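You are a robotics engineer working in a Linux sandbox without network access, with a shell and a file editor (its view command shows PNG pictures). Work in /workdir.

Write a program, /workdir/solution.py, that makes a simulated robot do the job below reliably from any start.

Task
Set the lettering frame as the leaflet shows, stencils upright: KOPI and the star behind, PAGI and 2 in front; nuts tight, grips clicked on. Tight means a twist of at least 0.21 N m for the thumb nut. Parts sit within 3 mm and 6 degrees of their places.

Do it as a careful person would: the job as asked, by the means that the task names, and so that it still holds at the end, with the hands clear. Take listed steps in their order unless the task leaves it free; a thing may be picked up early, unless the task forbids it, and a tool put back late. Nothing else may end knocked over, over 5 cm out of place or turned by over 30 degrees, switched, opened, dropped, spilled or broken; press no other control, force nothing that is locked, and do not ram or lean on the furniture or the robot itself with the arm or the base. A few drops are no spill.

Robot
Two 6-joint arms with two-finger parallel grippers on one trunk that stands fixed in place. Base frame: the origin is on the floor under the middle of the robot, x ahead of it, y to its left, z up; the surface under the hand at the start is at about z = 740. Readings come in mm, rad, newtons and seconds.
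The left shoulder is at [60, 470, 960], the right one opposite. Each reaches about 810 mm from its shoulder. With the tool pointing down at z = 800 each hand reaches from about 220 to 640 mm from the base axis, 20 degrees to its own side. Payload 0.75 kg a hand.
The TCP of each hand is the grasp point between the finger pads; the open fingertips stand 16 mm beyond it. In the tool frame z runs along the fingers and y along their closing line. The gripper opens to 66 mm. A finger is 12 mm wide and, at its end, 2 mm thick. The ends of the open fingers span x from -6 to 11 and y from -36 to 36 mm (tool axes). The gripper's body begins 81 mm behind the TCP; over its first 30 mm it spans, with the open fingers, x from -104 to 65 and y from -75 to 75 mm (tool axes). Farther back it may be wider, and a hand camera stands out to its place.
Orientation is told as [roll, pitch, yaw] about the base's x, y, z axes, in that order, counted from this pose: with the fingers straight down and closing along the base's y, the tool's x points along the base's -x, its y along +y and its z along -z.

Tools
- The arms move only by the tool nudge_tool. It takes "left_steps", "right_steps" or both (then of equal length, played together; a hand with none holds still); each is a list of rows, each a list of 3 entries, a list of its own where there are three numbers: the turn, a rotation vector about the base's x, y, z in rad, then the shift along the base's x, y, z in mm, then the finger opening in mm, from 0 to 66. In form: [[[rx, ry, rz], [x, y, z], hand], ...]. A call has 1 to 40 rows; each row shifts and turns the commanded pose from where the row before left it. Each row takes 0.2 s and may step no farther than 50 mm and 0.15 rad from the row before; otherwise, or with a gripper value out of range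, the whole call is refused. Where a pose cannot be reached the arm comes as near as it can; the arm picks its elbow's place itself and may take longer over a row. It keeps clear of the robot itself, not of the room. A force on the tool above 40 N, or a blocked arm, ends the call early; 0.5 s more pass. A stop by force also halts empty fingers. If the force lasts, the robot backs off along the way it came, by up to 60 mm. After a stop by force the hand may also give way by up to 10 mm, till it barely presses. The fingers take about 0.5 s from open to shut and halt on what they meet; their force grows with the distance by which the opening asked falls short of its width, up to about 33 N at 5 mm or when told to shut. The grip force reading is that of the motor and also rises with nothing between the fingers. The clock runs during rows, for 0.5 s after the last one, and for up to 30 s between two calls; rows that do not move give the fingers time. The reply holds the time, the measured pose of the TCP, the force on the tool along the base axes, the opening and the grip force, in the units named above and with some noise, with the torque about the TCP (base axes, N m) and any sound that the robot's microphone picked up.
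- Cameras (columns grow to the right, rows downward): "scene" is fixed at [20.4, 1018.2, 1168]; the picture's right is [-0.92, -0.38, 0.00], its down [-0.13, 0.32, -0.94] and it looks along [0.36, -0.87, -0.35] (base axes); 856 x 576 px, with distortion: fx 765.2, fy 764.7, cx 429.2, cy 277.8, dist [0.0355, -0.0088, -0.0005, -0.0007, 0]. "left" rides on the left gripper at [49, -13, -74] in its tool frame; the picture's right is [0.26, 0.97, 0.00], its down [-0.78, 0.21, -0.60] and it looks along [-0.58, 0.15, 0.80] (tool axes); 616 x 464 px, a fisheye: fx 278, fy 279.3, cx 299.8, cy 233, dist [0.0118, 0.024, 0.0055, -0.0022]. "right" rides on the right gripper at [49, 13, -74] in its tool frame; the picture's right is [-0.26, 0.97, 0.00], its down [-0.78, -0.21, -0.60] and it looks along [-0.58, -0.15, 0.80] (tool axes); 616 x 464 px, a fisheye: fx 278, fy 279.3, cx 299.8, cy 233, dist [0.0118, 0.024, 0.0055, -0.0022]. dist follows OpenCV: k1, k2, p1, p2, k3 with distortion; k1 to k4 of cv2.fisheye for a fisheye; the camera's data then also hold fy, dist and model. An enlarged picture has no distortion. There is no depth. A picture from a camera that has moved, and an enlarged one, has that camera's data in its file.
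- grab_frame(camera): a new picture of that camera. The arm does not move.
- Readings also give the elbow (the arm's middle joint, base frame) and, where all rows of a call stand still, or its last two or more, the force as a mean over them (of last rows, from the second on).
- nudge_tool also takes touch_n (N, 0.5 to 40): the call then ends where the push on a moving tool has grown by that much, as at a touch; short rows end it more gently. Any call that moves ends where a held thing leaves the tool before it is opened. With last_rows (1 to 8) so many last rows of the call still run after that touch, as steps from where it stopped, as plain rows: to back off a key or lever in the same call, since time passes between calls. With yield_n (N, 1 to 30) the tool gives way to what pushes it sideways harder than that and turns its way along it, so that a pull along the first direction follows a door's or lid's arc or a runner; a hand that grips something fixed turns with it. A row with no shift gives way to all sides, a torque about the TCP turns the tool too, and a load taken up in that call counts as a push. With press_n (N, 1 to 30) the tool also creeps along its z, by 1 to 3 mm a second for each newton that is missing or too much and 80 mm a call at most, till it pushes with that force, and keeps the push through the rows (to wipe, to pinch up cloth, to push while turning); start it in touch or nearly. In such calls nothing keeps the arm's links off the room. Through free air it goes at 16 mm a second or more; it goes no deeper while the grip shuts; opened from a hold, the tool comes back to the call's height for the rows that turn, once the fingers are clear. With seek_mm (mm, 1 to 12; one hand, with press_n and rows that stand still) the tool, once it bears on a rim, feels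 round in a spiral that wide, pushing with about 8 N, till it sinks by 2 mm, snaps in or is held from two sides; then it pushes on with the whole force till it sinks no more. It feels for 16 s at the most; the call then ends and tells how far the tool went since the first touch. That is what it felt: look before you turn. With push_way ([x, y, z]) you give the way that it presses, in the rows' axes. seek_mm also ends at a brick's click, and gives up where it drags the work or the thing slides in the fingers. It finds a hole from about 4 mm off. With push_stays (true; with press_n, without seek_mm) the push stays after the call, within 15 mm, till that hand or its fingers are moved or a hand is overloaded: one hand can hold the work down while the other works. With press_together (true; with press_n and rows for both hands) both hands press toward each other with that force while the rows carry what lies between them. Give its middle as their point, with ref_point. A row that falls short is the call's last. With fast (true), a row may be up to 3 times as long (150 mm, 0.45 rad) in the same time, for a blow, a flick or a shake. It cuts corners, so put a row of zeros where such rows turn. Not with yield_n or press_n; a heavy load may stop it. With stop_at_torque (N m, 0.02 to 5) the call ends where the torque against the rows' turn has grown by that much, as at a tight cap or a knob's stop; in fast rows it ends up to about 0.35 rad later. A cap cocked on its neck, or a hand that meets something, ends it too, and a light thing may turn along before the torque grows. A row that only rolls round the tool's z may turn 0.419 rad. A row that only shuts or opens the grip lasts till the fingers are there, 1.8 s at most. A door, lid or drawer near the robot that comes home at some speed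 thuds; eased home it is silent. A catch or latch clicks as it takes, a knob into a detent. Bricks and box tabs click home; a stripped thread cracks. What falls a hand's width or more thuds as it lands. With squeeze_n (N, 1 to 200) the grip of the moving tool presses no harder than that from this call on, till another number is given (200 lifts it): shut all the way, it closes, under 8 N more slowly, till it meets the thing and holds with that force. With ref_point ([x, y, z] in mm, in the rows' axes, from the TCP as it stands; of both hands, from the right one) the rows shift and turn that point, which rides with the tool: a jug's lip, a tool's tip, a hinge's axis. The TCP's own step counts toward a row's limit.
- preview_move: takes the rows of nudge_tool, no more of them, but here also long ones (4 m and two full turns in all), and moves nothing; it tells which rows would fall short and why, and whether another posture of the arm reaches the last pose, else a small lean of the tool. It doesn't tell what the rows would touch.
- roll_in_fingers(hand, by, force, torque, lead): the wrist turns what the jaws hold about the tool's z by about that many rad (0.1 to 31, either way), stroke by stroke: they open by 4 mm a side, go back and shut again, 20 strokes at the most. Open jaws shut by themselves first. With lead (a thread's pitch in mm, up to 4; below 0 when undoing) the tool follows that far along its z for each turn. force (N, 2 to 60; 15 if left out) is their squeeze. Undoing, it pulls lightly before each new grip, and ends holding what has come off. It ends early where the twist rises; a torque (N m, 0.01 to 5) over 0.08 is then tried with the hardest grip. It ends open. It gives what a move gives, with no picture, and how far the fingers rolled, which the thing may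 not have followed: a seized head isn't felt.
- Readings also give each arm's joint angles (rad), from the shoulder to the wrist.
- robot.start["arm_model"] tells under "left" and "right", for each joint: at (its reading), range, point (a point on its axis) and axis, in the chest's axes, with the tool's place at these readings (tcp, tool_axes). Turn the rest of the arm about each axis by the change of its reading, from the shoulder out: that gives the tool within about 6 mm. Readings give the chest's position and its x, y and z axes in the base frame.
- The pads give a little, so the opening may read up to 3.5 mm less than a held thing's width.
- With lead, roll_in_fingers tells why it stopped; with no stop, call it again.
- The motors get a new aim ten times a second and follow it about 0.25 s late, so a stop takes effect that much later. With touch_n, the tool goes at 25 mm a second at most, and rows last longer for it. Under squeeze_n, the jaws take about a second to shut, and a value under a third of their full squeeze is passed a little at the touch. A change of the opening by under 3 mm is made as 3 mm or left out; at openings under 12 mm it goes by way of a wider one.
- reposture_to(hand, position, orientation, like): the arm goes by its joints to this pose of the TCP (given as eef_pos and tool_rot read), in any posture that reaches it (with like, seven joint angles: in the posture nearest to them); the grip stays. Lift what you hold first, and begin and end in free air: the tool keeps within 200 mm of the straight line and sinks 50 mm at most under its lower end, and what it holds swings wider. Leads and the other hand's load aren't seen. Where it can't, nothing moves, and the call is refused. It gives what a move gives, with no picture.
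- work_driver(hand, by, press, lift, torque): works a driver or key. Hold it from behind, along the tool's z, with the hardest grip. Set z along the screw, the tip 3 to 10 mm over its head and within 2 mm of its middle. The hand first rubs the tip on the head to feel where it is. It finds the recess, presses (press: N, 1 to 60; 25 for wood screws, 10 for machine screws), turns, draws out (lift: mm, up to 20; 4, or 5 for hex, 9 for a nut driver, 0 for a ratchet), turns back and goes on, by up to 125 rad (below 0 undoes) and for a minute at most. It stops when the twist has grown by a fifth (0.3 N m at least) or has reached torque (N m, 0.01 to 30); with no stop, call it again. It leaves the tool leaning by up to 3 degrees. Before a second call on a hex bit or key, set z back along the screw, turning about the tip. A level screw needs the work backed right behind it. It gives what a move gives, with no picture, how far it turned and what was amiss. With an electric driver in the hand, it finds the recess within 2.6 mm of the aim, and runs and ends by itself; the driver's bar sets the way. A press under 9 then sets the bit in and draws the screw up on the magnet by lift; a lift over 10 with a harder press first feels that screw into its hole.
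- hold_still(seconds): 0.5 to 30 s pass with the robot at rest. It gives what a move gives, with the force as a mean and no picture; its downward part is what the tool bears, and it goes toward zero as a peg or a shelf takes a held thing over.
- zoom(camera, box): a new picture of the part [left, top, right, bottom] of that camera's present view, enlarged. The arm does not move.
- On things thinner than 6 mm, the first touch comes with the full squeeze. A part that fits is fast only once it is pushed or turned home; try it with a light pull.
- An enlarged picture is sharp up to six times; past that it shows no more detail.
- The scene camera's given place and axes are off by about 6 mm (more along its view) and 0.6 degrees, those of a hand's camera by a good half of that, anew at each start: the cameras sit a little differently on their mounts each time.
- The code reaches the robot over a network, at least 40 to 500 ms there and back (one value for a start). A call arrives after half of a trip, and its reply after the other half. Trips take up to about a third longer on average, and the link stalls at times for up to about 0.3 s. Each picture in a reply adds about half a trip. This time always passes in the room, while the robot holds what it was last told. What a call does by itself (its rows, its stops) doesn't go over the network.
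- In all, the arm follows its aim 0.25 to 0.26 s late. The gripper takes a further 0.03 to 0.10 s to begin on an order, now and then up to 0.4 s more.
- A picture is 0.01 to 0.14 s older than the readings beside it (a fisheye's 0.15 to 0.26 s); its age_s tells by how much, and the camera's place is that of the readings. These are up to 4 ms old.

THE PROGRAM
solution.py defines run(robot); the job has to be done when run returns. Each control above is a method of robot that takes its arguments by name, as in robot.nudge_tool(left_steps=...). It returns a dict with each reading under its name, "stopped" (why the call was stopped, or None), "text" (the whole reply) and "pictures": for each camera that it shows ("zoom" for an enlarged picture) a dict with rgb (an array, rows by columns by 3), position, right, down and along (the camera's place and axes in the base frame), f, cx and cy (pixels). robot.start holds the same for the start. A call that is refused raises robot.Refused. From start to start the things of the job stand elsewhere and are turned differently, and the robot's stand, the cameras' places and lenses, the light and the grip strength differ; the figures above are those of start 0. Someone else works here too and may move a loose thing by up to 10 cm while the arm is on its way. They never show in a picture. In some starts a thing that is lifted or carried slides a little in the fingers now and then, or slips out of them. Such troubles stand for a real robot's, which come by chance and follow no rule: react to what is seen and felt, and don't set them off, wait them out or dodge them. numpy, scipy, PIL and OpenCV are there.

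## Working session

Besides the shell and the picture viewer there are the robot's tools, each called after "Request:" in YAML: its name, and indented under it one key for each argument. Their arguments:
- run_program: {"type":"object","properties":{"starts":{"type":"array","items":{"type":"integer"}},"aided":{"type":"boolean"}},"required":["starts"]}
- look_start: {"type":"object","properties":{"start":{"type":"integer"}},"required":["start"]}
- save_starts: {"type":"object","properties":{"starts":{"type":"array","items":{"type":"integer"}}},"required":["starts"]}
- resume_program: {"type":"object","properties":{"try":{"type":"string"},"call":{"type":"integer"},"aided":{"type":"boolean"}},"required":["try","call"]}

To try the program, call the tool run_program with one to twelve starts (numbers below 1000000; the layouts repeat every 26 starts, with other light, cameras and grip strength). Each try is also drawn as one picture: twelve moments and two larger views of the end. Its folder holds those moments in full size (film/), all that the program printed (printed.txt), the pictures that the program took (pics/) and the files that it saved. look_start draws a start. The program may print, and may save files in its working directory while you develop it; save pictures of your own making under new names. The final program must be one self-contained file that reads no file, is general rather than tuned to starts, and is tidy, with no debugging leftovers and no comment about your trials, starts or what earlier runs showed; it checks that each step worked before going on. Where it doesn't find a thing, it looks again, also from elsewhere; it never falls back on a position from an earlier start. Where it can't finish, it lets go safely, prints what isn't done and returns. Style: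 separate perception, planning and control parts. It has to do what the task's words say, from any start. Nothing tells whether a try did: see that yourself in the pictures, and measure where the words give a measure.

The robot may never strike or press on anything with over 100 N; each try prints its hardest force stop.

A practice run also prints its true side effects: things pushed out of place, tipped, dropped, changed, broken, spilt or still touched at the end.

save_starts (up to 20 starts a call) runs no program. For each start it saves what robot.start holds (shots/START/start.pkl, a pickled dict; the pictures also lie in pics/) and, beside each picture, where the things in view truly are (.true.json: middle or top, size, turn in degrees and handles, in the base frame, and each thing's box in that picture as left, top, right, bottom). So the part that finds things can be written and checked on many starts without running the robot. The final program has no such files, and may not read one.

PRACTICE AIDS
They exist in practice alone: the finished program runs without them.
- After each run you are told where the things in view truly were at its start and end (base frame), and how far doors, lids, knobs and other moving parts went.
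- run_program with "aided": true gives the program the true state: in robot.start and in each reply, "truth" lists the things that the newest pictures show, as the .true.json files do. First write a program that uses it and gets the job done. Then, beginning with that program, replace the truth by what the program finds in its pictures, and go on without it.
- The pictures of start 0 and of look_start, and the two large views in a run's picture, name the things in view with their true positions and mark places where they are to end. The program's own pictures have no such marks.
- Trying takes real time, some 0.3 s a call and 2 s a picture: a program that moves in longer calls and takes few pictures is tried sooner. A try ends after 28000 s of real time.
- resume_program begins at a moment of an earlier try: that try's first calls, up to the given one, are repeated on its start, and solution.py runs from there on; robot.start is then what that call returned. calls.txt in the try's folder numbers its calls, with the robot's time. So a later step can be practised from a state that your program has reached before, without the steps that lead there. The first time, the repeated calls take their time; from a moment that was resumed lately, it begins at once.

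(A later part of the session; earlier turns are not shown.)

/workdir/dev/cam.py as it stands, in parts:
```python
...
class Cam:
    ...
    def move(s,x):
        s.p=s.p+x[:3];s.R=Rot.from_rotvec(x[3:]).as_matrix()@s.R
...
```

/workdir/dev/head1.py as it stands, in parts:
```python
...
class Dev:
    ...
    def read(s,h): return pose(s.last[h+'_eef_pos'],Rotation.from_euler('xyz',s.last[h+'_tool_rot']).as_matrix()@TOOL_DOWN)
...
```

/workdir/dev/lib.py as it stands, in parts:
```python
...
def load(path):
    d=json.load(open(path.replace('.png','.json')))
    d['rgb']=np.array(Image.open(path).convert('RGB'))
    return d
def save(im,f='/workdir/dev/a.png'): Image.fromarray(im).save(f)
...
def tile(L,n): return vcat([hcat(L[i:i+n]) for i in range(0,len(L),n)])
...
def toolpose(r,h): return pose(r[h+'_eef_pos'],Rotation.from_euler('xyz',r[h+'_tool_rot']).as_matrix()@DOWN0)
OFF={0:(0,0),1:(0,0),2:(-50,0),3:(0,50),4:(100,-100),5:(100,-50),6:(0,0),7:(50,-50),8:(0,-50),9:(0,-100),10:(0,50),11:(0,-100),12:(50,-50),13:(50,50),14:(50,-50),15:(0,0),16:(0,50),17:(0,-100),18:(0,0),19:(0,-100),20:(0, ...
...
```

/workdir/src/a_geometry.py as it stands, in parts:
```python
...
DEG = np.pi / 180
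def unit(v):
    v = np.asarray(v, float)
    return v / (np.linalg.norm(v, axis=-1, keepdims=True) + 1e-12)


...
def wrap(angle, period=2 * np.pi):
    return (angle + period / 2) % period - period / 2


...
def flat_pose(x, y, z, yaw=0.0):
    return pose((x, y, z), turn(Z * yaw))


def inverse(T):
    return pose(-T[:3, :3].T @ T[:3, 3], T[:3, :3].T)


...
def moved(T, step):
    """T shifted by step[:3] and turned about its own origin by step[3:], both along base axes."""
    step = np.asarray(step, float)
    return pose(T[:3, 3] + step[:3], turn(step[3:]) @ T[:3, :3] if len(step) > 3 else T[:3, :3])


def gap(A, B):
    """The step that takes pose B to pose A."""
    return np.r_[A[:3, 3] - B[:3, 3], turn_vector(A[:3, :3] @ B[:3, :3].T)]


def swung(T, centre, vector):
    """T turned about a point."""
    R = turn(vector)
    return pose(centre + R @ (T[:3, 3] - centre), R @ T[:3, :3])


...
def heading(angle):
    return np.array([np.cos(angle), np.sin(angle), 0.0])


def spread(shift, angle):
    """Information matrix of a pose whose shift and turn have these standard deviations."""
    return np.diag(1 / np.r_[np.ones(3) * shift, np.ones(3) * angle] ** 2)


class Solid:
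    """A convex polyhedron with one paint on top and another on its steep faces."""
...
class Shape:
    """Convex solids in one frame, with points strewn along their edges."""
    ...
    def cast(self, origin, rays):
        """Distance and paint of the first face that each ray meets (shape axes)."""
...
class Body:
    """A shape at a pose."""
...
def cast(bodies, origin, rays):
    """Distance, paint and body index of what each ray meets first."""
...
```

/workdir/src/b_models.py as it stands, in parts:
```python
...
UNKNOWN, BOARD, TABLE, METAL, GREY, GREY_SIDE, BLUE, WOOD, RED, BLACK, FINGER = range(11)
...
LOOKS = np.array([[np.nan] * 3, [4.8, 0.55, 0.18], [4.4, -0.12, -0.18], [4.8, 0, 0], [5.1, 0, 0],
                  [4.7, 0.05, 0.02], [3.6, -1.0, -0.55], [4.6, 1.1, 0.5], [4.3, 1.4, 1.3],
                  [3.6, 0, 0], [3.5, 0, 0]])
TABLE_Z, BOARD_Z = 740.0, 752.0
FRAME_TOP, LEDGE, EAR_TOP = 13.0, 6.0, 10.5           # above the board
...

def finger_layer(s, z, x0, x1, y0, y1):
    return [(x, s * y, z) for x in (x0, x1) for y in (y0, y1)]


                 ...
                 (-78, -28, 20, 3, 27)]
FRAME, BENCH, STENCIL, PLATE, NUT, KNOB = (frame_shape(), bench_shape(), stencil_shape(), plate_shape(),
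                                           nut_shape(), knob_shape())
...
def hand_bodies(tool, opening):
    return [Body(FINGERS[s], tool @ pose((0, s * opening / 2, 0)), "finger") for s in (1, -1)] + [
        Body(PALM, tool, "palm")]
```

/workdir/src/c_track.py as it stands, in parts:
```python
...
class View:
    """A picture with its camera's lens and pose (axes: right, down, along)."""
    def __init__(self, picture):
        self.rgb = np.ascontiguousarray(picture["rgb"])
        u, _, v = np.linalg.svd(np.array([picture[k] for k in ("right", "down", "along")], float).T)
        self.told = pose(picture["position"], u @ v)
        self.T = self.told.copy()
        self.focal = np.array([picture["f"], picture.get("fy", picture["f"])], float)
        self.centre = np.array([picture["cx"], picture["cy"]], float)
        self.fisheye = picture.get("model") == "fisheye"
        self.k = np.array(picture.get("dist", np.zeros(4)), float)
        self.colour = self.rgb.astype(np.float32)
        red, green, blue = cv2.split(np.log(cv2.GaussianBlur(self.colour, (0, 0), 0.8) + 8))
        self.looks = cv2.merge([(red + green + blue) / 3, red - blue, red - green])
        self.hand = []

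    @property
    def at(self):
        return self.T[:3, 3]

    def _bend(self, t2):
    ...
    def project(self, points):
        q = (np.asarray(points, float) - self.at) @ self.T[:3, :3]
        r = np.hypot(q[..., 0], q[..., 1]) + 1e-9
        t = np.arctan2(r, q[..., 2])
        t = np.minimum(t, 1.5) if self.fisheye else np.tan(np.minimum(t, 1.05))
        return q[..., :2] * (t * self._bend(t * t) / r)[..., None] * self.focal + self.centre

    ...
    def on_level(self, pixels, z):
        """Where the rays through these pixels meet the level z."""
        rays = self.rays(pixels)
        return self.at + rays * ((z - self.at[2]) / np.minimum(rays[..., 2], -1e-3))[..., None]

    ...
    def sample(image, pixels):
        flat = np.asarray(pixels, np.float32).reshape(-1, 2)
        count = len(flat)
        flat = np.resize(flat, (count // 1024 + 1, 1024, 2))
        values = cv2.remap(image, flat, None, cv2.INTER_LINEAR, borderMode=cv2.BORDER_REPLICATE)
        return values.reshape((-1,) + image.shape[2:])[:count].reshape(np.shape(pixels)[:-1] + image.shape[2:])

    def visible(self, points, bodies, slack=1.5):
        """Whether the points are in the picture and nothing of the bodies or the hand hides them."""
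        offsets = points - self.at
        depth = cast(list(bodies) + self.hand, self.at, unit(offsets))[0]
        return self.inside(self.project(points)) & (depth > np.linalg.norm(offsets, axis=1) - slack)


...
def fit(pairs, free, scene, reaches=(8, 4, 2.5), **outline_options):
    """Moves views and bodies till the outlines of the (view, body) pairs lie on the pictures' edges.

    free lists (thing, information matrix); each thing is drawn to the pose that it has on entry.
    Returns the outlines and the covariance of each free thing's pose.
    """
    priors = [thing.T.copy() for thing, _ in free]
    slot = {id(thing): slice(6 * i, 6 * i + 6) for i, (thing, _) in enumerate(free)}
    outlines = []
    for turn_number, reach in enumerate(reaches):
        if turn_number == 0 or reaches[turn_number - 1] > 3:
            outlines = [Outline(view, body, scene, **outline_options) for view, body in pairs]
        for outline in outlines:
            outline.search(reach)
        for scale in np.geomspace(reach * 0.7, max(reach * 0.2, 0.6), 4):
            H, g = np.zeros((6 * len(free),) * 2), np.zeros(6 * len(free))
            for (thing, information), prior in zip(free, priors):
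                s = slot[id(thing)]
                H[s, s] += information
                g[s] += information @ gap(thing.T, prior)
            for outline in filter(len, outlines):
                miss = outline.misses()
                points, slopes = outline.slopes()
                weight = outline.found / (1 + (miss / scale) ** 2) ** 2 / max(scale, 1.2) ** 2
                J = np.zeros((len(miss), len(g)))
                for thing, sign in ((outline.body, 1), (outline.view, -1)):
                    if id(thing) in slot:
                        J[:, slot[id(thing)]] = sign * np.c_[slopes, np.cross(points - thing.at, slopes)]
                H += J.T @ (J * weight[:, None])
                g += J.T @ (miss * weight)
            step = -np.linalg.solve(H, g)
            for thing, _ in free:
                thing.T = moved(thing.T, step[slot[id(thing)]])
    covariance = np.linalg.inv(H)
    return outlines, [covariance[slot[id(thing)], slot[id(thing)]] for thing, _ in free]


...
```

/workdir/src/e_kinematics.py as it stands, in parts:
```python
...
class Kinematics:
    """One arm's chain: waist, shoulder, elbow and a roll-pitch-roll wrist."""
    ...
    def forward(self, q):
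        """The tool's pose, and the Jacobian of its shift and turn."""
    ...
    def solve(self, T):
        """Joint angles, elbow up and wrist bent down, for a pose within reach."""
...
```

```bash
cd /workdir && cat > dev/lag.py <<'E'
exec(open('/workdir/dev/lib.py').read())
for run,s in (('008_start0',0),('008_start7',7)):
    st=pickle.load(open(f'shots/{s%26}/start.pkl','rb'))
    h='left'
    k=Kinematics(st['arm_model'][h],np.array(st['chest position']))
    E=[e for e in pickle.load(open(f'runs/{run}/log.pkl','rb')) if e['h']==h]
    for e in E:
        qc=k.solve(e['cmd']);qr=k.solve(toolpose(e['read'],h))
        if e['tag'][0]=='arrive': q0=qr;c0=qc;p0=toolpose(e['read'],h)
        if s==7 and e['tag'][1]!=1 : continue
        if s==0 and e['tag'][1]==2 : continue
        print(str(e['tag']).ljust(16),'c',((qc-c0)*1e3).round(0)[:3],'q',((qr-q0)*1e3).round(1),gap(toolpose(e['read'],h),p0)[:3].round(1),e['read'][h+'_contact_force'])
E
python3 dev/lag.py | cut -c1-140
```

```text
('arrive', 0)    c [0. 0. 0.] q [0. 0. 0. 0. 0. 0.] [0. 0. 0.] [0.7, -0.6, 3.0]
('hold', 0)      c [0. 0. 0.] q [ 0.1 -0.2  0.4  0.  -0.1  0.1] [-0.1  0.   0. ] [0.6, -0.6, 2.3]
('step', 0, 1)   c [ 2. -4.  5.] q [ 0.1  0.8  9.7  1.2 -3.4 -0.5] [-2.5  1.3 -2.8] [1.5, -0.3, 0.5]
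('step', 0, 2)   c [ 4. -8. 10.] q [-1.   0.1 11.7  8.2 -0.7 -1.2] [-3.9  1.3 -3. ] [2.0, -0.5, 1.0]
('step', 0, 3)   c [  6. -12.  15.] q [ 1.3 -0.6 17.5  9.5  0.9  8.5] [-6.5  1.6 -4.2] [3.6, -2.0, -1.0]
('step', 0, 4)   c [  8. -16.  20.] q [ 1.7  0.4 21.  14.2  8.4  7.6] [-9.4  2.3 -5.4] [3.6, -2.2, -0.7]
('step', 0, 5)   c [ 10. -20.  25.] q [ 5.2  0.4 28.6 12.3  9.5 18.1] [-12.5   3.   -7.3] [5.3, -3.3, -2.6]
('step', 0, 6)   c [ 12. -24.  30.] q [ 7.8 -3.3 34.2 14.9 12.5 21.5] [-15.2   3.   -7.2] [5.4, -3.7, -1.9]
('step', 0, 7)   c [ 14. -28.  35.] q [ 9.3 -4.4 34.4 23.4 22.1 23. ] [-17.9   2.3  -6.7] [5.7, -4.2, -1.6]
('step', 0, 6)   c [ 12. -24.  30.] q [ 9.8 -6.5 37.5 25.6 23.2 20.5] [-19.2   2.4  -6.6] [2.2, -1.7, -1.7]
('step', 0, 5)   c [ 10. -20.  25.] q [10.  -7.2 38.3 18.5 19.2 21.1] [-18.1   3.1  -6.6] [-1.5, 0.6, -0.7]
('step', 0, 4)   c [  8. -16.  20.] q [10.2 -5.9 27.3 18.  21.1 15.6] [-15.2   1.2  -4.4] [-2.7, 2.2, -1.1]
('step', 0, 3)   c [  6. -12.  15.] q [ 8.2 -7.5 27.9 14.4 11.2 14.1] [-12.8   1.4  -4. ] [-1.6, 0.3, 0.2]
('step', 0, 2)   c [ 4. -8. 10.] q [ 6.5 -5.1 19.5  9.3 10.4  5.9] [-9.5  1.1 -2.9] [-4.7, 2.1, 1.3]
('step', 0, 1)   c [ 2. -4.  5.] q [ 4.9 -1.9 16.   5.8  6.8  6. ] [-7.4  1.2 -3.3] [-4.3, 2.3, 0.3]
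('step', 0, 0)   c [0. 0. 0.] q [  0.1   0.6  15.5   5.8  -4.9 -10. ] [-4.4  1.6 -4.2] [-4.1, 2.2, 0.9]
('step', 0, -1)  c [-2.  4. -5.] q [ 0.5  3.3 11.2  1.2 -5.4 -8.2] [-2.9  1.4 -4.2] [-5.3, 2.5, 0.9]
('step', 0, -2)  c [ -4.   8. -10.] q [-2.4 10.6  1.6 -2.3 -6.1 -9.3] [ 0.5  1.3 -4.7] [-4.8, 2.9, 1.2]
('step', 0, -3)  c [ -6.  12. -15.] q [ -3.6  13.6  -2.5  -8.1  -9.1 -13.5] [ 2.8  1.6 -4.9] [-4.4, 3.1, -0.6]
('step', 0, -4)  c [ -8.  16. -20.] q [ -5.   18.3  -8.8 -12.6 -10.5 -19.5] [ 5.3  1.6 -5.2] [-5.1, 2.1, 1.3]
('step', 0, -5)  c [-10.  20. -25.] q [ -7.   22.3 -13.8 -17.9 -25.6 -20.9] [10.   0.7 -5.5] [-0.6, -0.7, 2.1]
('step', 0, -6)  c [-12.  24. -30.] q [ -9.4  22.5 -12.5 -20.  -29.2 -25.1] [10.9  1.7 -5.9] [-4.0, 1.7, 1.2]
('step', 0, -7)  c [-14.  28. -35.] q [-12.1  27.3 -20.  -19.6 -29.4 -33. ] [13.4  1.4 -5.9] [-5.4, 2.4, 0.6]
('step', 0, -6)  c [-12.  24. -30.] q [-12.8  30.  -20.8 -19.6 -31.3 -33.6] [13.9  1.4 -6.8] [0.3, 0.2, 0.3]
('step', 0, -5)  c [-10.  20. -25.] q [-12.7  29.6 -20.2 -20.  -31.5 -21.4] [13.8  1.5 -6.8] [0.9, -0.7, -0.2]
('step', 0, -4)  c [ -8.  16. -20.] q [-11.5  29.6 -19.7 -18.  -25.1 -19.3] [12.1  1.6 -7. ] [3.4, -1.5, 0.2]
('step', 0, -3)  c [ -6.  12. -15.] q [-10.4  29.  -15.2 -14.8 -18.8 -19.8] [ 9.2  2.2 -7.9] [2.0, -1.1, -1.3]
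('step', 0, -2)  c [ -4.   8. -10.] q [ -6.   28.8  -6.  -14.  -18.9  -8.9] [  5.4   2.3 -10.2] [4.8, -3.7, -1.3]
('step', 0, -1)  c [-2.  4. -5.] q [ -2.6  26.4  -2.8 -10.6 -12.6  -7.2] [  2.5   1.8 -10. ] [5.7, -4.1, -2.2]
('step', 0, 0)   c [0. 0. 0.] q [-2.5 22.5  1.6 -7.  -8.1  0. ] [ 0.4  2.4 -9.5] [4.7, -2.8, -3.1]
('step', 0, 1)   c [ 2. -4.  5.] q [ 0.1 21.   5.4  1.1  1.6  1.6] [-3.6  2.  -9.8] [4.9, -3.0, -3.1]
('step', 0, 2)   c [ 4. -8. 10.] q [-0.1 16.6 10.2  8.3  2.2  3.7] [-5.4  1.8 -9.2] [6.6, -4.0, -2.0]
('step', 0, 3)   c [  6. -12.  15.] q [ 1.1 11.8 14.8 10.4  9.4  1. ] [-8.1  2.5 -8.4] [4.2, -3.0, -2.8]
('step', 0, 4)   c [  8. -16.  20.] q [ 1.3  7.4 21.9 16.6  7.5  6.9] [-10.2   2.5  -8.4] [6.5, -2.8, -1.9]
('step', 0, 5)   c [ 10. -20.  25.] q [ 3.9  4.4 23.2 16.7 13.1 10.7] [-11.9   2.3  -7.5] [6.8, -4.7, -2.0]
('step', 0, 6)   c [ 12. -24.  30.] q [ 9.  -1.1 28.9 17.3 17.5 21.6] [-15.1   1.9  -6.7] [6.0, -5.0, -0.9]
('step', 0, 7)   c [ 14. -28.  35.] q [11.6 -5.3 34.4 23.5 26.  25.4] [-19.    1.9  -6.3] [3.5, -1.4, -3.1]
('hold', 0)      c [ 14. -28.  35.] q [10.3 -7.2 37.9 25.8 23.5 22.9] [-19.4   2.3  -6.4] [5.2, -2.6, -1.8]
('arrive', 1)    c [0. 0. 0.] q [0. 0. 0. 0. 0. 0.] [0. 0. 0.] [1.1, -1.4, 1.3]
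('hold', 1)      c [0. 0. 0.] q [-0.  -1.1  2.4  0.  -1.3 -0. ] [-0.1  0.1 -0.1] [1.5, -0.8, 2.0]
('step', 1, 1)   c [ 2. -4.  5.] q [ 0.7 -3.1 19.8 -0.  -4.7  1.6] [-2.5  1.6 -4.1] [-1.5, 1.4, 0.1]
('step', 1, 2)   c [ 4. -8. 10.] q [ 3.  -1.6 10.3  2.  14.2  7.3] [-5.1  1.5 -2.1] [-8.5, 7.5, -0.2]
('step', 1, 3)   c [  6. -12.  15.] q [ 7.  -4.3 23.   2.1  9.2  9.1] [-7.7  0.7 -4.3] [5.4, -3.9, 1.2]
('step', 1, 4)   c [  8. -16.  20.] q [ 7.1 -4.9 29.1 10.2  9.6 11.1] [-9.8  0.3 -5.7] [6.4, -6.0, 1.5]
('step', 1, 5)   c [ 10. -20.  25.] q [ 9.4 -4.6 43.2 13.4 10.  13.4] [-13.5   0.9 -10. ] [-2.7, 2.7, -1.7]
('step', 1, 6)   c [ 12. -24.  30.] q [10.9 -5.8 45.1 17.  12.9 23.9] [-15.2   0.3  -9.8] [9.8, -8.7, -0.3]
('step', 1, 7)   c [ 14. -28.  35.] q [14.7 -6.4 47.4 17.3 18.  27.9] [-17.8  -0.4 -10.1] [5.4, -3.9, -1.9]
('step', 1, 6)   c [ 12. -24.  30.] q [14.9 -1.8 24.5 17.3 34.4 28.6] [-16.9  -1.3  -5.9] [-6.8, 4.3, -2.6]
('step', 1, 5)   c [ 10. -20.  25.] q [14.6 -4.2 29.2 17.7 23.3 21. ] [-15.8  -2.2  -6. ] [5.6, -5.4, 0.0]
('step', 1, 4)   c [  8. -16.  20.] q [13.1 -3.3 27.8 18.5 21.1 15.4] [-14.8  -2.1  -6.1] [-3.6, 3.3, -1.2]
('step', 1, 3)   c [  6. -12.  15.] q [12.  -4.2 29.6 13.3  6.2 13.9] [-11.7  -2.6  -6.3] [4.1, -3.3, 1.5]
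('step', 1, 2)   c [ 4. -8. 10.] q [10.4 -2.3 25.6 10.2  8.4 11.4] [-10.5  -1.6  -6.2] [-4.5, 5.0, -0.5]
('step', 1, 1)   c [ 2. -4.  5.] q [10.1 -1.7 18.1  0.1 10.4  9.3] [-8.2 -0.7 -4.4] [-8.0, 7.7, -0.4]
('step', 1, 0)   c [0. 0. 0.] q [ 6.6  1.1 11.8 -1.   2.9  4.7] [-4.8 -0.7 -4.2] [-0.5, 0.7, 0.5]
('step', 1, -1)  c [-2.  4. -5.] q [  3.5   1.2  19.7  -3.  -16.9   0.3] [-1.6 -0.5 -6.6] [-0.3, 0.6, 0.6]
('step', 1, -2)  c [ -4.   8. -10.] q [  2.    2.9  14.   -8.  -14.8 -10. ] [ 0.1  0.5 -5.9] [-11.1, 8.7, -1.3]
('step', 1, -3)  c [ -6.  12. -15.] q [ -0.1  13.4  -5.1 -14.   -8.3 -13.8] [ 3.   1.2 -6.3] [-8.5, 7.4, 0.4]
('step', 1, -4)  c [ -8.  16. -20.] q [ -2.1  12.1  -2.5 -16.8 -19.6 -15.6] [ 5.5  1.3 -6.3] [-2.4, 1.1, 0.4]
('step', 1, -5)  c [-10.  20. -25.] q [ -4.3  23.4 -17.2 -20.8 -14.3 -18.7] [ 7.6  2.3 -8.5] [-10.1, 8.1, 0.0]
('step', 1, -6)  c [-12.  24. -30.] q [ -7.1  18.8  -7.5 -21.5 -28.5 -21.5] [ 9.7  2.9 -8.7] [-2.6, 1.4, 1.7]
('step', 1, -7)  c [-14.  28. -35.] q [ -6.7  31.8 -27.7 -27.5 -21.4 -22.7] [ 11.5   2.6 -10.2] [-10.5, 7.9, -0.7]
('step', 1, -6)  c [-12.  24. -30.] q [ -6.8  30.1 -24.1 -27.5 -23.3 -22.9] [ 11.4   2.8 -10.3] [0.2, 0.0, 1.3]
('step', 1, -5)  c [-10.  20. -25.] q [ -7.   25.1  -9.4 -27.6 -30.  -21. ] [ 10.5   3.7 -11.8] [6.2, -5.4, 1.1]
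('step', 1, -4)  c [ -8.  16. -20.] q [ -7.5  29.2 -17.5 -20.9 -14.8 -21.9] [  8.5   4.  -11.8] [-3.4, 2.9, -0.9]
('step', 1, -3)  c [ -6.  12. -15.] q [ -6.8  22.5   7.8 -19.1 -25.4 -11.3] [  6.    5.1 -15.5] [8.7, -6.8, 0.0]
('step', 1, -2)  c [ -4.   8. -10.] q [ -2.7  23.1   8.7 -18.1 -19.9  -7.2] [  3.3   4.  -16.1] [1.9, -1.2, -1.5]
('step', 1, -1)  c [-2.  4. -5.] q [ -0.8  23.5  11.1 -14.2 -11.6  -4.5] [  0.4   4.  -17. ] [-2.4, 2.0, -2.7]
('step', 1, 0)   c [0. 0. 0.] q [-0.9 22.3 10.1 -9.2 -7.4 -3.7] [ -0.6   3.6 -16. ] [10.8, -9.3, -0.7]
('step', 1, 1)   c [ 2. -4.  5.] q [ 0.8 24.2 11.9 -2.2 -4.1 -1.2] [ -3.1   2.6 -17.6] [12.1, -8.9, -1.1]
('step', 1, 2)   c [ 4. -8. 10.] q [ 1.9 14.3 32.2  3.9 -9.4  0.6] [ -6.1   2.7 -17.8] [12.7, -10.4, -0.8]
('step', 1, 3)   c [  6. -12.  15.] q [ 5.3 13.9 31.2  9.1  0.8  7.1] [ -9.4   1.6 -17.2] [7.9, -6.9, -3.0]
('step', 1, 4)   c [  8. -16.  20.] q [ 7.9  7.7 39.   9.3  0.1 10.6] [-11.1   1.1 -15.9] [11.2, -9.7, -1.6]
('step', 1, 5)   c [ 10. -20.  25.] q [ 9.2  9.4 35.7 12.5 12.5 13.3] [-13.5   1.3 -15.8] [5.7, -4.7, -2.2]
('step', 1, 6)   c [ 12. -24.  30.] q [ 9.5  7.  36.6 19.2 23.6 22.8] [-16.1   1.6 -14.5] [3.0, -2.4, -3.4]
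('step', 1, 7)   c [ 14. -28.  35.] q [13.4 -0.  44.5 19.4 21.6 26.7] [-18.1   0.3 -12.8] [13.3, -10.7, -1.4]
('hold', 1)      c [ 14. -28.  35.] q [13.3 -3.8 50.8 19.4 20.1 26.5] [-18.6   0.8 -12.5] [14.1, -10.5, -0.6]
('arrive', 1)    c [0. 0. 0.] q [0. 0. 0. 0. 0. 0.] [0. 0. 0.] [-10.0, 7.7, 0.6]
('hold', 1)      c [0. 0. 0.] q [ 0.  -0.  -0.3  0.   0.3  0. ] [0.  0.  0.1] [-11.0, 9.3, -0.7]
('step', 1, 1)   c [ 2. -4.  5.] q [  1.5   1.6  24.8  -0.  -10.4  -0.7] [-3.   1.4 -8.3] [8.0, -6.5, 0.8]
('step', 1, 2)   c [ 4. -8. 10.] q [  1.5   4.3  38.6   3.9 -11.9  -0.8] [ -5.7   2.7 -13.9] [13.3, -9.8, -0.4]
('step', 1, 3)   c [  6. -12.  15.] q [  3.8   2.4  46.8   9.  -13.2   1.4] [ -8.2   1.8 -15.2] [12.6, -10.3, -1.6]
('step', 1, 4)   c [  8. -16.  20.] q [ 7.9  0.8 48.6 11.6 -7.7 12.6] [-11.1   0.5 -14.7] [6.2, -6.2, -2.7]
('step', 1, 5)   c [ 10. -20.  25.] q [  7.9 -13.6  70.1  16.6 -11.8  12.5] [-13.6   1.3 -12.7] [2.0, -2.7, -3.7]
('step', 1, 6)   c [ 12. -24.  30.] q [ 10.8 -14.6  72.2  18.8  -8.1  14.5] [-15.8   0.5 -12.7] [12.3, -11.0, -1.8]
('step', 1, 7)   c [ 14. -28.  35.] q [ 11.3 -18.5  77.4  27.4  -0.9  23.3] [-18.8   0.4 -11.8] [1.2, 0.1, -2.7]
('step', 1, 6)   c [ 12. -24.  30.] q [ 12.4 -18.7  58.5  24.3   7.2  24.7] [-16.9  -1.2  -6.2] [5.9, -4.3, -0.2]
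('step', 1, 5)   c [ 10. -20.  25.] q [ 11.8 -19.2  69.5  21.8  -8.9  16.5] [-15.7  -1.2  -9.3] [9.9, -9.7, -0.8]
('step', 1, 4)   c [  8. -16.  20.] q [  9.6 -18.2  56.   19.5  -5.2  14.5] [-13.   -1.3  -5.9] [-1.5, 1.3, -0.9]
('step', 1, 3)   c [  6. -12.  15.] q [  9.2 -22.5  47.1  14.4  -5.1  14.1] [-10.5  -1.8  -0.9] [-3.3, 2.1, -0.2]
('step', 1, 2)   c [ 4. -8. 10.] q [  8.5 -18.9  52.3   7.1 -18.5   4. ] [-8.3 -1.2 -4.6] [6.4, -5.4, 1.2]
('step', 1, 1)   c [ 2. -4.  5.] q [  4.4 -19.6  47.2   7.  -19.6  -0.1] [-5.7 -0.3 -2.7] [0.4, -0.7, 1.0]
('step', 1, 0)   c [0. 0. 0.] q [  1.5 -21.8  49.    5.  -26.2  -1.1] [-3.5  0.5 -2. ] [-9.8, 8.3, -1.6]
('step', 1, -1)  c [-2.  4. -5.] q [  0.6 -15.2  37.5  -3.  -24.3  -1.8] [-1.   1.2 -2.4] [-9.6, 8.9, -1.0]
('step', 1, -2)  c [ -4.   8. -10.] q [ -1.5  -7.5  25.9  -5.  -27.2 -12.9] [ 1.8  0.9 -3.4] [-5.5, 3.8, -0.4]
('step', 1, -3)  c [ -6.  12. -15.] q [ -5.1  -7.2  24.9  -6.9 -31.5 -14.4] [ 4.2  2.1 -3.3] [-5.1, 4.7, 0.9]
('step', 1, -4)  c [ -8.  16. -20.] q [ -5.3  -2.6  19.3 -15.8 -34.7 -14.4] [ 6.5  2.7 -4.3] [-10.2, 7.7, -0.3]
('step', 1, -5)  c [-10.  20. -25.] q [ -8.3  -2.2  20.8 -16.5 -43.6 -26.4] [ 8.8  3.2 -5. ] [-5.0, 2.7, 0.9]
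('step', 1, -6)  c [-12.  24. -30.] q [-10.5   5.    8.9 -18.3 -46.  -26.5] [11.6  3.  -5.6] [-0.8, -0.1, 1.0]
('step', 1, -7)  c [-14.  28. -35.] q [-11.    5.9   7.9 -27.2 -49.2 -28.6] [13.5  4.1 -5.8] [-2.1, 1.9, 2.1]
('step', 1, -6)  c [-12.  24. -30.] q [-11.7   4.1  19.3 -27.3 -55.8 -27.2] [13.1  5.  -8.2] [4.2, -3.3, 1.4]
('step', 1, -5)  c [-10.  20. -25.] q [-11.4   7.9  30.3 -22.7 -57.3 -29.2] [ 10.6   5.7 -13.7] [3.8, -2.9, -1.6]
('step', 1, -4)  c [ -8.  16. -20.] q [ -9.6   6.3  28.2 -19.  -43.6 -27.6] [  7.8   5.7 -12.2] [4.9, -5.3, 0.1]
('step', 1, -3)  c [ -6.  12. -15.] q [ -8.    7.   44.7 -17.2 -48.7 -18.1] [  5.    6.4 -17.5] [11.3, -9.7, -1.4]
('step', 1, -2)  c [ -4.   8. -10.] q [ -7.7   5.3  49.5  -7.3 -44.6 -16.2] [  2.3   5.8 -17.9] [0.1, -0.8, -3.0]
('step', 1, -1)  c [-2.  4. -5.] q [ -2.9   6.1  50.7  -7.3 -41.6 -12.4] [ -0.2   4.3 -18.7] [12.2, -10.0, -1.3]
('step', 1, 0)   c [0. 0. 0.] q [ -2.7  -3.2  66.5  -1.4 -44.1 -12.4] [ -2.6   4.6 -18. ] [13.3, -10.0, -0.5]
('step', 1, 1)   c [ 2. -4.  5.] q [  1.2  -0.2  60.   -1.  -35.9  -0.4] [ -4.5   3.2 -17.8] [10.1, -9.4, -1.9]
('step', 1, 2)   c [ 4. -8. 10.] q [  3.1 -17.2  79.6   4.1 -33.5   2.3] [ -8.2   3.6 -13.7] [-0.4, 0.7, -2.0]
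('step', 1, 3)   c [  6. -12.  15.] q [  5.7 -14.4  71.1  12.2 -21.9   5.1] [-10.8   1.7 -12.7] [2.5, -2.0, -3.1]
('step', 1, 4)   c [  8. -16.  20.] q [  8.  -17.8  80.4  12.3 -26.8   7.1] [-12.2   1.2 -13.5] [6.9, -6.3, -1.8]
('step', 1, 5)   c [ 10. -20.  25.] q [  8.9 -16.8  71.   14.8  -7.7  16.7] [-14.3   1.6 -11.1] [2.9, -3.3, -1.7]
('step', 1, 6)   c [ 12. -24.  30.] q [  9.6 -21.   82.7  19.9 -11.2  16.2] [-16.3   1.5 -12.1] [3.3, -3.0, -3.2]
('step', 1, 7)   c [ 14. -28.  35.] q [ 13.5 -27.   92.   22.2 -11.9  21. ] [-19.1   0.4 -11.4] [5.6, -5.1, -2.5]
('hold', 1)      c [ 14. -28.  35.] q [ 15.  -25.1  88.2  22.2  -6.9  20.7] [-19.9   0.  -11.3] [1.9, -2.4, -2.5]
```

```bash
cd /workdir && python3 - <<'E'
import re
p='src/b_models.py';s=open(p).read()
a=s.index('def finger_layer');b=s.index('FRAME, BENCH, STENCIL')
s=s[:a]+'''# Cross-sections of a finger: z, then its corners in x and y. The pad lies in the plane y = 0.
FINGER_LAYERS = [(16, [(-1.6, 0.1), (8.4, 0.1), (8.1, 2), (-1.6, 2)]),
                 (-20, [(-14.4, 3.5), (13, 2), (15.5, 17.5), (-19, 17)]),
                 (-40, [(-30, 2), (25, 2), (25, 25), (-30, 25)]),
                 (-78, [(-28, 3), (20, 3), (20, 27), (-28, 27)])]


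def finger_shape(s, layers):
    """The finger on the tool's side s of y."""
    rings = [[(x, s * y, z) for x, y in corners] for z, corners in layers]
    return Shape([Solid(a + b, FINGER) for a, b in zip(rings, rings[1:])], 1.5)


'''+s[b:]
open(p,'w').write(s)

p='src/c_track.py';s=open(p).read()
s=s.replace('''        self.hand = []

    @property
    def at(self):
        return self.T[:3, 3]
''','''        self.carried = []

    @property
    def at(self):
        return self.T[:3, 3]

    @property
    def hand(self):
        """The bodies that ride with the camera."""
        return [Body(b.shape, self.T @ b.T, b.name) for b in self.carried]
''')
s=s.replace('''    free lists (thing, information matrix); each thing is drawn to the pose that it has on entry.
''','''    free lists (thing, expected pose, information matrix) for each thing that may move.
''')
s=s.replace('''    priors = [thing.T.copy() for thing, _ in free]
    slot = {id(thing): slice(6 * i, 6 * i + 6) for i, (thing, _) in enumerate(free)}
''','''    things = [thing for thing, _, _ in free]
    slot = {id(thing): slice(6 * i, 6 * i + 6) for i, thing in enumerate(things)}
''')
s=s.replace('for (thing, information), prior in zip(free, priors):','for thing, prior, information in free:')
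s=s.replace('''            for thing, _ in free:
                thing.T''','''            for thing in things:
                thing.T''')
s=s.replace('for thing, _ in free]','for thing in things]')
open(p,'w').write(s)
E
cat > src/d_calibration.py <<'E'


# =====================================================================================
# Perception: where the hands truly are
# =====================================================================================

HANDS = ("left", "right")
ARM_SPREAD = np.repeat([2 * DEG, 2 * DEG, 0.7 * DEG, 0.7 * DEG, 6, 0.3 * DEG, 5, 0.6 * DEG], 3)
VIEW_NOISE = np.linalg.inv(spread(0.3, 0.1 * DEG))


def cross_matrix(v):
    return np.cross(np.eye(3), v)


def carried_over(lever):
    """Turns a step of one point of a rigid body into the step of the point at this lever."""
    return np.block([[np.eye(3), -cross_matrix(lever)], [np.zeros((3, 3)), np.eye(3)]])


class Calibration:
    """A Kalman filter for the errors in the motors' readings, and for the frame's place.

    Each arm has joint offsets (6), joint sag (6), a step of its foot (6) and a step of its
    camera on the mount (6). The frame's x, y and yaw come last.
    """

    def __init__(self, chains, mounts):
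        self.chains, self.told_mounts = chains, mounts
        self.slots = {hand: slice(24 * i, 24 * i + 24) for i, hand in enumerate(HANDS)}
        self.state = np.zeros(51)
        self.covariance = np.diag(np.r_[ARM_SPREAD, ARM_SPREAD, 40, 40, 10 * DEG] ** 2)

    @property
    def frame(self):
        return flat_pose(*self.state[48:50], BOARD_Z, self.state[50])

    def foot(self, hand):
        x = self.state[self.slots[hand]]
        return moved(swung(np.eye(4), self.chains[hand].shoulder, x[15:18]), x[12:15])

    def mount(self, hand):
        return moved(self.told_mounts[hand], self.state[self.slots[hand]][18:])

    def joint_errors(self, hand, jacobian):
        x = self.state[self.slots[hand]]
        return x[:6] - x[6:12] * jacobian[2] / 500

    def tool(self, hand, reading):
        """The true pose of a tool whose pose reads like this."""
        chain = self.chains[hand]
        q = chain.solve(reading)
        nominal, jacobian = chain.forward(q)
        return self.foot(hand) @ chain.forward(q + self.joint_errors(hand, jacobian))[0] @ inverse(nominal) @ reading

    def reading(self, hand, tool):
        """How the pose reads when the tool truly is here."""
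        reading = tool
        for _ in range(3):
            reading = moved(reading, gap(tool, self.tool(hand, reading)))
        return reading

    def camera(self, hand, reading):
        """The camera's true pose, and how it moves against the frame with the filter's state."""
        chain, tool = self.chains[hand], self.tool(hand, reading)
        T = tool @ self.mount(hand)
        jacobian = chain.forward(chain.solve(reading))[1]
        joints = carried_over(T[:3, 3] - tool[:3, 3]) @ jacobian
        slopes = np.zeros((6, 51))
        slopes[:, self.slots[hand]] = np.c_[joints, -joints * jacobian[2] / 500,
                                            carried_over(T[:3, 3] - chain.shoulder),
                                            np.kron(np.eye(2), tool[:3, :3])]
        slopes[:, 48:] = -carried_over(T[:3, 3] - self.frame[:3, 3])[:, [0, 1, 5]]
        return T, slopes

    def mount_slopes(self, hand):
        return np.eye(51)[self.slots[hand]][18:]

    def doubt(self, slopes):
        return slopes @ self.covariance @ slopes.T + VIEW_NOISE

    def learn(self, slopes, step, remaining):
        """Takes in that a picture moved a pose by this step and left it with this covariance."""
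        doubt = self.doubt(slopes)
        gain = self.covariance @ slopes.T @ np.linalg.inv(doubt)
        self.state += gain @ step
        self.covariance -= gain @ (doubt - remaining) @ gain.T

    def fix_frame(self):
        """From now on the frame stays where it is, and the arms are placed against it."""
        columns = self.covariance[:, 48:].copy()
        self.covariance -= columns @ np.linalg.solve(columns[48:], columns.T)


def frame_guesses(view):
    """Poses of the frame that would put its red label on one of the picture's red bars."""
    red = (view.looks[..., 2] > np.median(view.looks[..., 2]) + 0.55).astype(np.uint8)
    count, labels = cv2.connectedComponents(cv2.morphologyEx(red, cv2.MORPH_CLOSE, np.ones((3, 3))))
    guesses = []
    for label in range(1, count):
        pixels = np.argwhere(labels == label)[:, ::-1]
        if len(pixels) > 40:
            spots = view.on_level(pixels, BOARD_Z + FRAME_TOP)[:, :2]
            sizes, axes = np.linalg.eigh(np.cov(spots.T))
            width, length = np.sqrt(12 * np.abs(sizes))
            if 50 < length < 140 and 6 < width < 30:
                yaw = wrap(np.arctan2(axes[1, 0], axes[0, 0]), np.pi)
                middle = spots.mean(0) + 78 * heading(yaw)[:2]
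                guesses.append((abs(length - 90) + 3 * abs(width - 14), np.r_[middle, yaw]))
    return [guess for _, guess in sorted(guesses, key=lambda g: g[0])[:3]]
E
cat > dev/t1.py <<'E'
exec(open('/workdir/dev/lib.py').read())
ims=[]
for s in range(26):
    st=pickle.load(open(f'shots/{s}/start.pkl','rb'));ox,oy=OFF[s]
    out=[]
    for h in HANDS:
        v=View(st['pictures'][h]);g=frame_guesses(v)
        out.append([list((x-(501+ox,160+oy,0))/(1,1,DEG)//1) for x in g])
    print(s,[[list(map(int,x)) for x in o] for o in out],st['left_eef_pos'],st['right_eef_pos'])
print(st['arm_model']['left']['range'],st['pictures']['left']['right'],st['pictures']['left']['position'])
E
python3 dev/t1.py
```

```text
0 [[[391, -109, -90]], [[130, -631, 36]]] [326.6, 135.2, 1006.3] [268.6, -104.8, 1072.6]
1 [[[-200, 562, -22]], [[145, -631, 31]]] [371.2, 190.1, 1018.7] [327.2, -130.9, 1011.3]
2 [[], []] [269.8, 104.7, 1059.2] [269.0, -104.7, 1067.9]
3 [[], []] [301.1, 185.4, 1092.3] [332.1, -117.4, 999.0]
4 [[], []] [338.1, 100.1, 1014.1] [364.6, -201.3, 985.2]
5 [[], [[-11, -766, 13]]] [269.8, 103.1, 1074.0] [360.8, -209.1, 999.3]
6 [[], [[41, -777, 12]]] [332.0, 119.7, 1019.5] [318.8, -150.7, 1010.4]
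7 [[], [[151, -701, 34]]] [348.6, 50.6, 1008.2] [382.6, -257.1, 1005.0]
8 [[[464, -41, -87]], [[-77, 10, -39]]] [332.9, 116.7, 1021.3] [387.5, -214.1, 1012.5]
9 [[[523, -94, 79]], [[459, -52, -61]]] [280.3, 66.9, 1074.2] [431.0, -326.8, 991.2]
10 [[], [[97, -632, 28], [-83, 197, -6]]] [260.0, 127.2, 1074.9] [272.7, -92.7, 1052.8]
11 [[[424, -76, -86]], []] [350.4, 27.7, 960.8] [336.8, -247.2, 1069.6]
12 [[[-253, 488, 1], [512, -9, -84]], []] [348.1, 54.0, 1016.7] [327.7, -259.3, 1078.9]
13 [[[504, -23, -86], [-89, 189, -5]], [[97, -631, 33]]] [372.7, 187.6, 1006.7] [335.1, -105.0, 1005.8]
14 [[], []] [281.0, 62.8, 1082.1] [415.9, -190.3, 961.8]
15 [[], [[181, -718, 34]]] [273.9, 91.7, 1057.9] [312.5, -164.6, 1075.0]
16 [[[-305, 491, -7]], [[-17, 149, -25]]] [313.3, 163.3, 1053.7] [270.7, -100.2, 1057.0]
17 [[[487, 28, -81]], []] [282.5, 58.2, 1044.7] [338.4, -299.5, 1090.7]
18 [[[537, -58, -87]], [[193, -692, 36], [-71, 150, -14]]] [328.5, 128.2, 994.2] [318.6, -152.5, 1060.3]
19 [[[-140, 226, 4]], [[186, -657, 32]]] [338.8, 98.2, 1016.0] [389.7, -328.5, 1004.3]
20 [[[437, -46, -87]], [[155, -651, 30], [-141, 149, -42]]] [390.4, 218.1, 1004.0] [283.0, -51.9, 1049.6]
21 [[[525, 1, -79]], []] [340.2, 92.0, 983.1] [435.4, -303.7, 1040.3]
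22 [[[507, -92, -89]], [[167, -672, 38]]] [330.4, 122.6, 1013.6] [311.1, -167.1, 1042.2]
23 [[[-288, 545, -13]], [[160, -632, 30]]] [321.9, 146.0, 1059.9] [323.5, -140.9, 1062.5]
24 [[[430, -132, -90]], [[165, -664, 35]]] [347.5, 54.2, 961.2] [354.4, -220.6, 1041.6]
25 [[[472, 48, -76]], [[144, -666, 36]]] [386.5, 155.6, 962.1] [336.8, -104.6, 1035.5]
[[-3.05433, 3.05433], [-1.81514, 1.22173], [0.0, 0.0], [0.03491, 3.10669], [-3.05433, 3.05433], [-1.8326, 2.19911], [-3.05433, 3.05433]] [-0.25  0.97  0.02] [ 339.4  141.9 1035.1]
```

```bash
cd /workdir && cat > dev/t1.py <<'E'
exec(open('/workdir/dev/lib.py').read())
ims=[]
for s in (0,2,3,4,7,14):
    st=pickle.load(open(f'shots/{s}/start.pkl','rb'));ox,oy=OFF[s]
    v=View(st['pictures']['left']);im=v.rgb.copy()
    print(np.median(v.looks[...,2]))
    im[v.looks[..., 2] > np.median(v.looks[..., 2]) + 0.55]=(0,255,255)
    ims.append(im)
save(tile(ims,3))
E
python3 dev/t1.py
```

```text
0.06391287
0.0433712
0.024687767
-0.026649475
-0.008455396
0.025543213
```

View /workdir/dev/a.png

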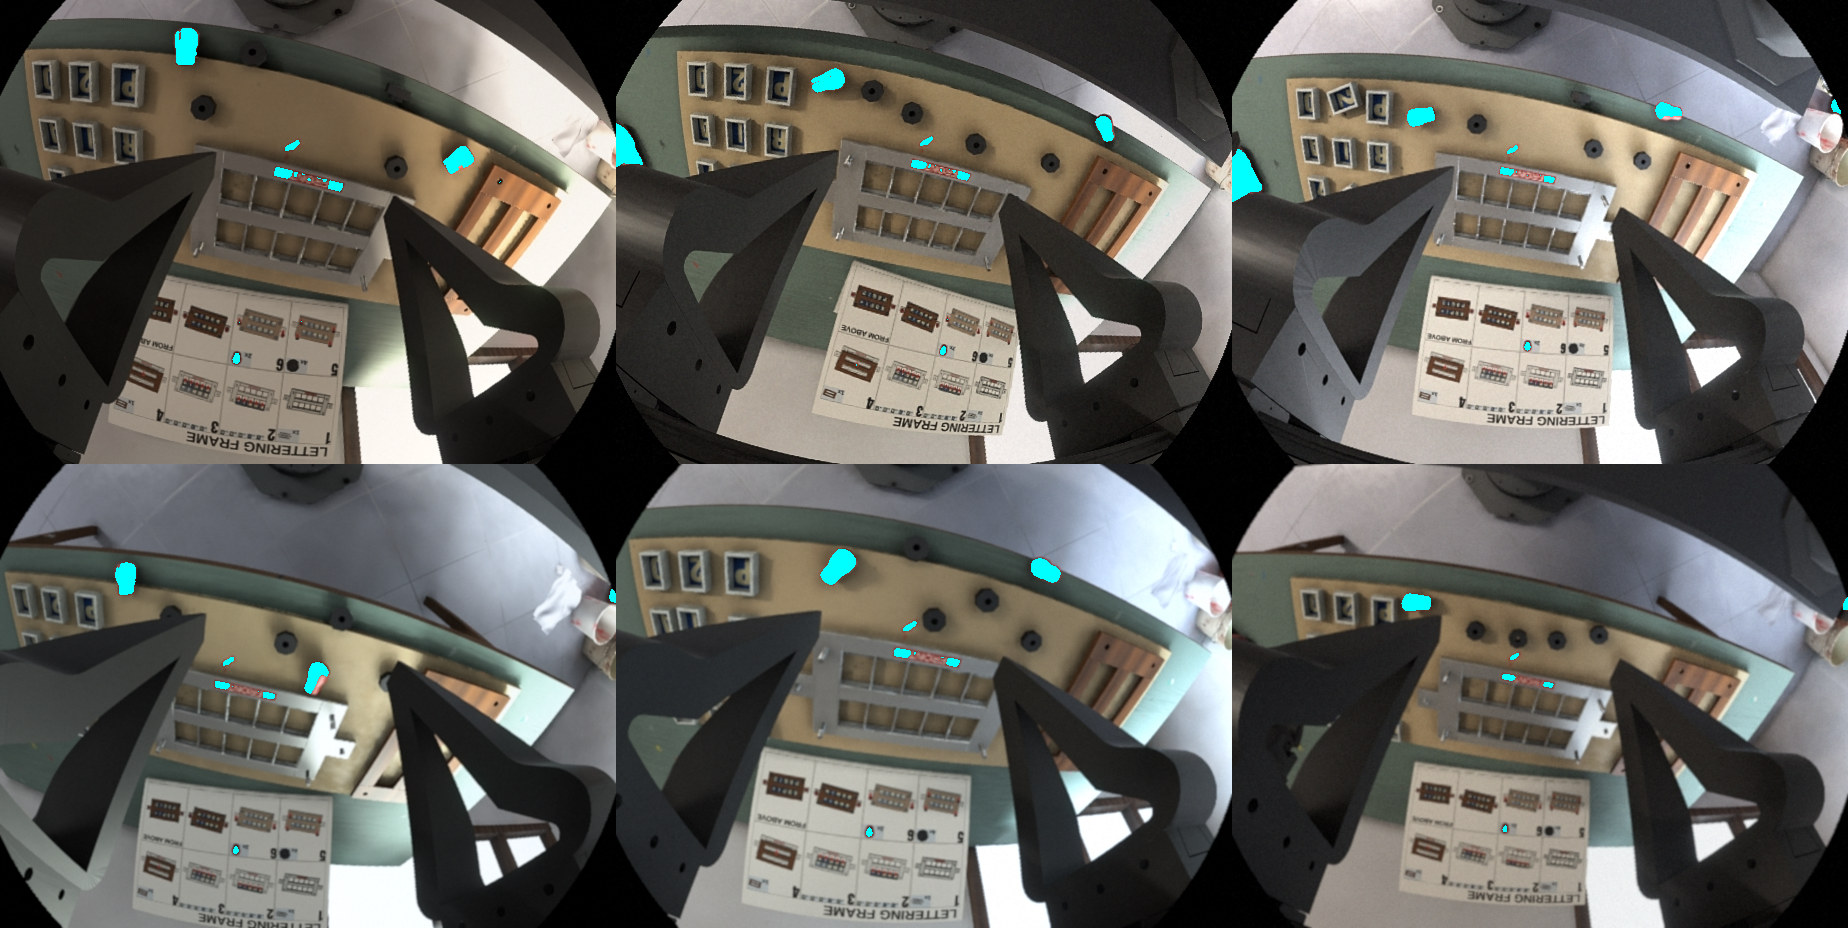

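```bash
cd /workdir && python3 - <<'E'
p='src/d_calibration.py';s=open(p).read()
s=s[:s.index('\n\ndef frame_guesses')]
open(p,'w').write(s)
E
cat > src/d_find.py <<'E'


# =====================================================================================
# Perception: finding things
# =====================================================================================

def level_grid(xs, ys, z, cell):
    """Points on a level; rows run along x, columns along y."""
    x, y = np.meshgrid(np.arange(xs[0], xs[1] + 1e-6, cell), np.arange(ys[0], ys[1] + 1e-6, cell), indexing="ij")
    return np.dstack([x, y, np.full(x.shape, float(z))])


def seen_at(view, points, bodies=()):
    """How the picture looks at these points, and which of them it shows."""
    shown = view.visible(points.reshape(-1, 3), bodies).reshape(points.shape[:-1])
    return view.sample(view.looks, view.project(points)), shown


def detail(values, shown, reach):
    """The values less their local mean; zero where nothing is shown."""
    weight = shown.astype(np.float32)
    mean = cv2.GaussianBlur(values * weight[..., None], (0, 0), reach)
    return (values - mean / (cv2.GaussianBlur(weight, (0, 0), reach)[..., None] + 1e-3)) * weight[..., None]


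def best_places(scores, count, apart):
    """Indices of the highest peaks; the last two axes are places."""
    scores, found = scores.copy(), []
    for _ in range(count):
        index = np.unravel_index(scores.argmax(), scores.shape)
        found.append((scores[index], index))
        i, j = index[-2:]
        scores[..., max(i - apart, 0):i + apart + 1, max(j - apart, 0):j + apart + 1] = -np.inf
    return found


def flat_guesses(views, shape, level, xs, ys, yaws, count, cell=3.0, bodies=()):
    """Poses (x, y, yaw) at which a flat shape, seen from above on the board, best matches the pictures' hues."""
    grid = level_grid(xs, ys, level, cell)
    total, weight = np.zeros(grid.shape[:2] + (2,), np.float32), np.zeros(grid.shape[:2], np.float32)
    for view in views:
        looks, shown = seen_at(view, grid, bodies)
        total += np.clip(detail(looks[..., 1:], shown, 30 / cell), -0.5, 0.5)
        weight += shown
    hues = total / np.maximum(weight, 1)[..., None]
    half = cell * np.ceil(shape.radius / cell + 3)
    patch = level_grid((-half, half), (-half, half), 0, cell)
    scores = []
    for yaw in yaws:
        eye = Z * 1e4
        paint = cast([Body(shape, flat_pose(0, 0, 0, yaw))], eye, unit(patch.reshape(-1, 3) - eye))[1]
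        model = LOOKS[np.where(paint == UNKNOWN, BOARD, paint), 1:].reshape(patch.shape[:2] + (2,))
        near = ndimage.binary_dilation((paint != UNKNOWN).reshape(patch.shape[:2]), iterations=int(15 / cell))
        model = np.clip(detail(model.astype(np.float32), near, 30 / cell), -0.5, 0.5)
        scores.append(sum(cv2.filter2D(hues[..., k], -1, model[..., k], borderType=cv2.BORDER_CONSTANT)
                          for k in range(2)) / (model ** 2).sum())
    return [np.r_[grid[i, j, :2], yaws[k]] for _, (k, i, j) in best_places(np.array(scores), count, int(30 / cell))]
E
cat > dev/t1.py <<'E'
exec(open('/workdir/dev/lib.py').read())
ims=[]
for s in range(26):
    st=pickle.load(open(f'shots/{s}/start.pkl','rb'));ox,oy=OFF[s]
    out=[];t=time.time()
    for h in HANDS:
        v=View(st['pictures'][h]);v.carried=hand_bodies(inverse(mount(h)),66)
        g=flat_guesses([v],FRAME,765,(250,800),(-400,600),np.arange(-20,21,5)*DEG,2)
        out.append([list((x-(501+ox,160+oy,0))/(1,1,DEG)//1) for x in g])
    print(s,[[list(map(int,x)) for x in o] for o in out],round(time.time()-t,1))
E
python3 dev/t1.py
```

```text
0 [[[-5, 13, 0], [-5, 46, 0]], [[-140, -176, 0], [-152, -251, 10]]] 0.4
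1 [[[-14, -14, -10], [64, 40, -10]], [[4, 19, 0], [-68, -320, 0]]] 0.4
2 [[[-9, 10, 0], [-9, 43, 0]], [[-3, 19, 0], [-84, -251, 0]]] 0.4
3 [[[7, 11, 5], [79, 14, 5]], [[16, -19, -5], [-62, -208, 0]]] 0.4
4 [[[0, 14, 0], [72, 14, 0]], [[-144, -199, 0], [-162, -274, 5]]] 0.4
5 [[[12, 18, 0], [87, 18, 0]], [[-222, -213, 0], [-222, -138, 0]]] 0.4
6 [[[-11, 7, 5], [55, 13, 5]], [[-212, -296, 5], [-218, -224, 5]]] 0.4
7 [[[-16, -9, 5], [53, -6, 5]], [[-4, -9, 0], [-217, -198, 0]]] 0.4
8 [[[7, 3, -5], [82, 0, -5]], [[34, 24, -5], [-125, -171, -5]]] 0.4
9 [[[31, -16, 0], [115, -19, 0]], [[7, -13, 0], [7, -271, 0]]] 0.4
10 [[[-17, 17, 0], [46, 11, -5]], [[-92, -328, -10], [-233, -253, -5]]] 0.4
11 [[[-2, 2, 0], [-8, -31, -5]], [[7, -22, 0], [-65, -277, 0]]] 0.4
12 [[[8, -24, 0], [80, -30, -5]], [[5, 9, 0], [-145, -330, 0]]] 0.4
13 [[[5, -4, 0], [80, -4, 0]], [[-235, -256, -5], [-229, -184, -5]]] 0.4
14 [[[5, 3, 0], [77, 6, 0]], [[-142, -177, -5], [-214, -246, -5]]] 0.4
15 [[[16, 4, 0], [88, -2, -5]], [[-8, -8, 5], [-131, -206, 5]]] 0.4
16 [[[-14, -13, 0], [55, -10, 5]], [[-74, -286, 0], [-221, -271, -5]]] 0.4
17 [[[7, -10, -5], [82, -16, -5]], [[-11, -28, 0], [-89, -28, 0]]] 0.4
18 [[[13, -2, -5], [88, -5, -5]], [[4, 1, 0], [-77, 1, 0]]] 0.4
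19 [[[-23, 14, 0], [-236, 326, -5]], [[4, -28, 0], [13, -280, 5]]] 0.4
20 [[[4, 2, 5], [79, 8, 5]], [[4, 8, 0], [-77, -265, 0]]] 0.4
21 [[[4, -20, 0], [76, -17, 5]], [[-8, -260, 5], [-26, -122, 0]]] 0.4
22 [[[7, 4, 0], [85, 7, 0]], [[-8, 13, 0], [-221, -257, 0]]] 0.4
23 [[[-2, -8, 0], [67, -11, 0]], [[1, 16, 0], [-68, -254, 0]]] 0.4
24 [[[-10, -12, 0], [47, -6, 5]], [[-7, -21, 0], [-142, -273, 0]]] 0.4
25 [[[-7, -4, 0], [59, -4, 0]], [[-19, -10, 5], [-73, -277, 10]]] 0.4
```

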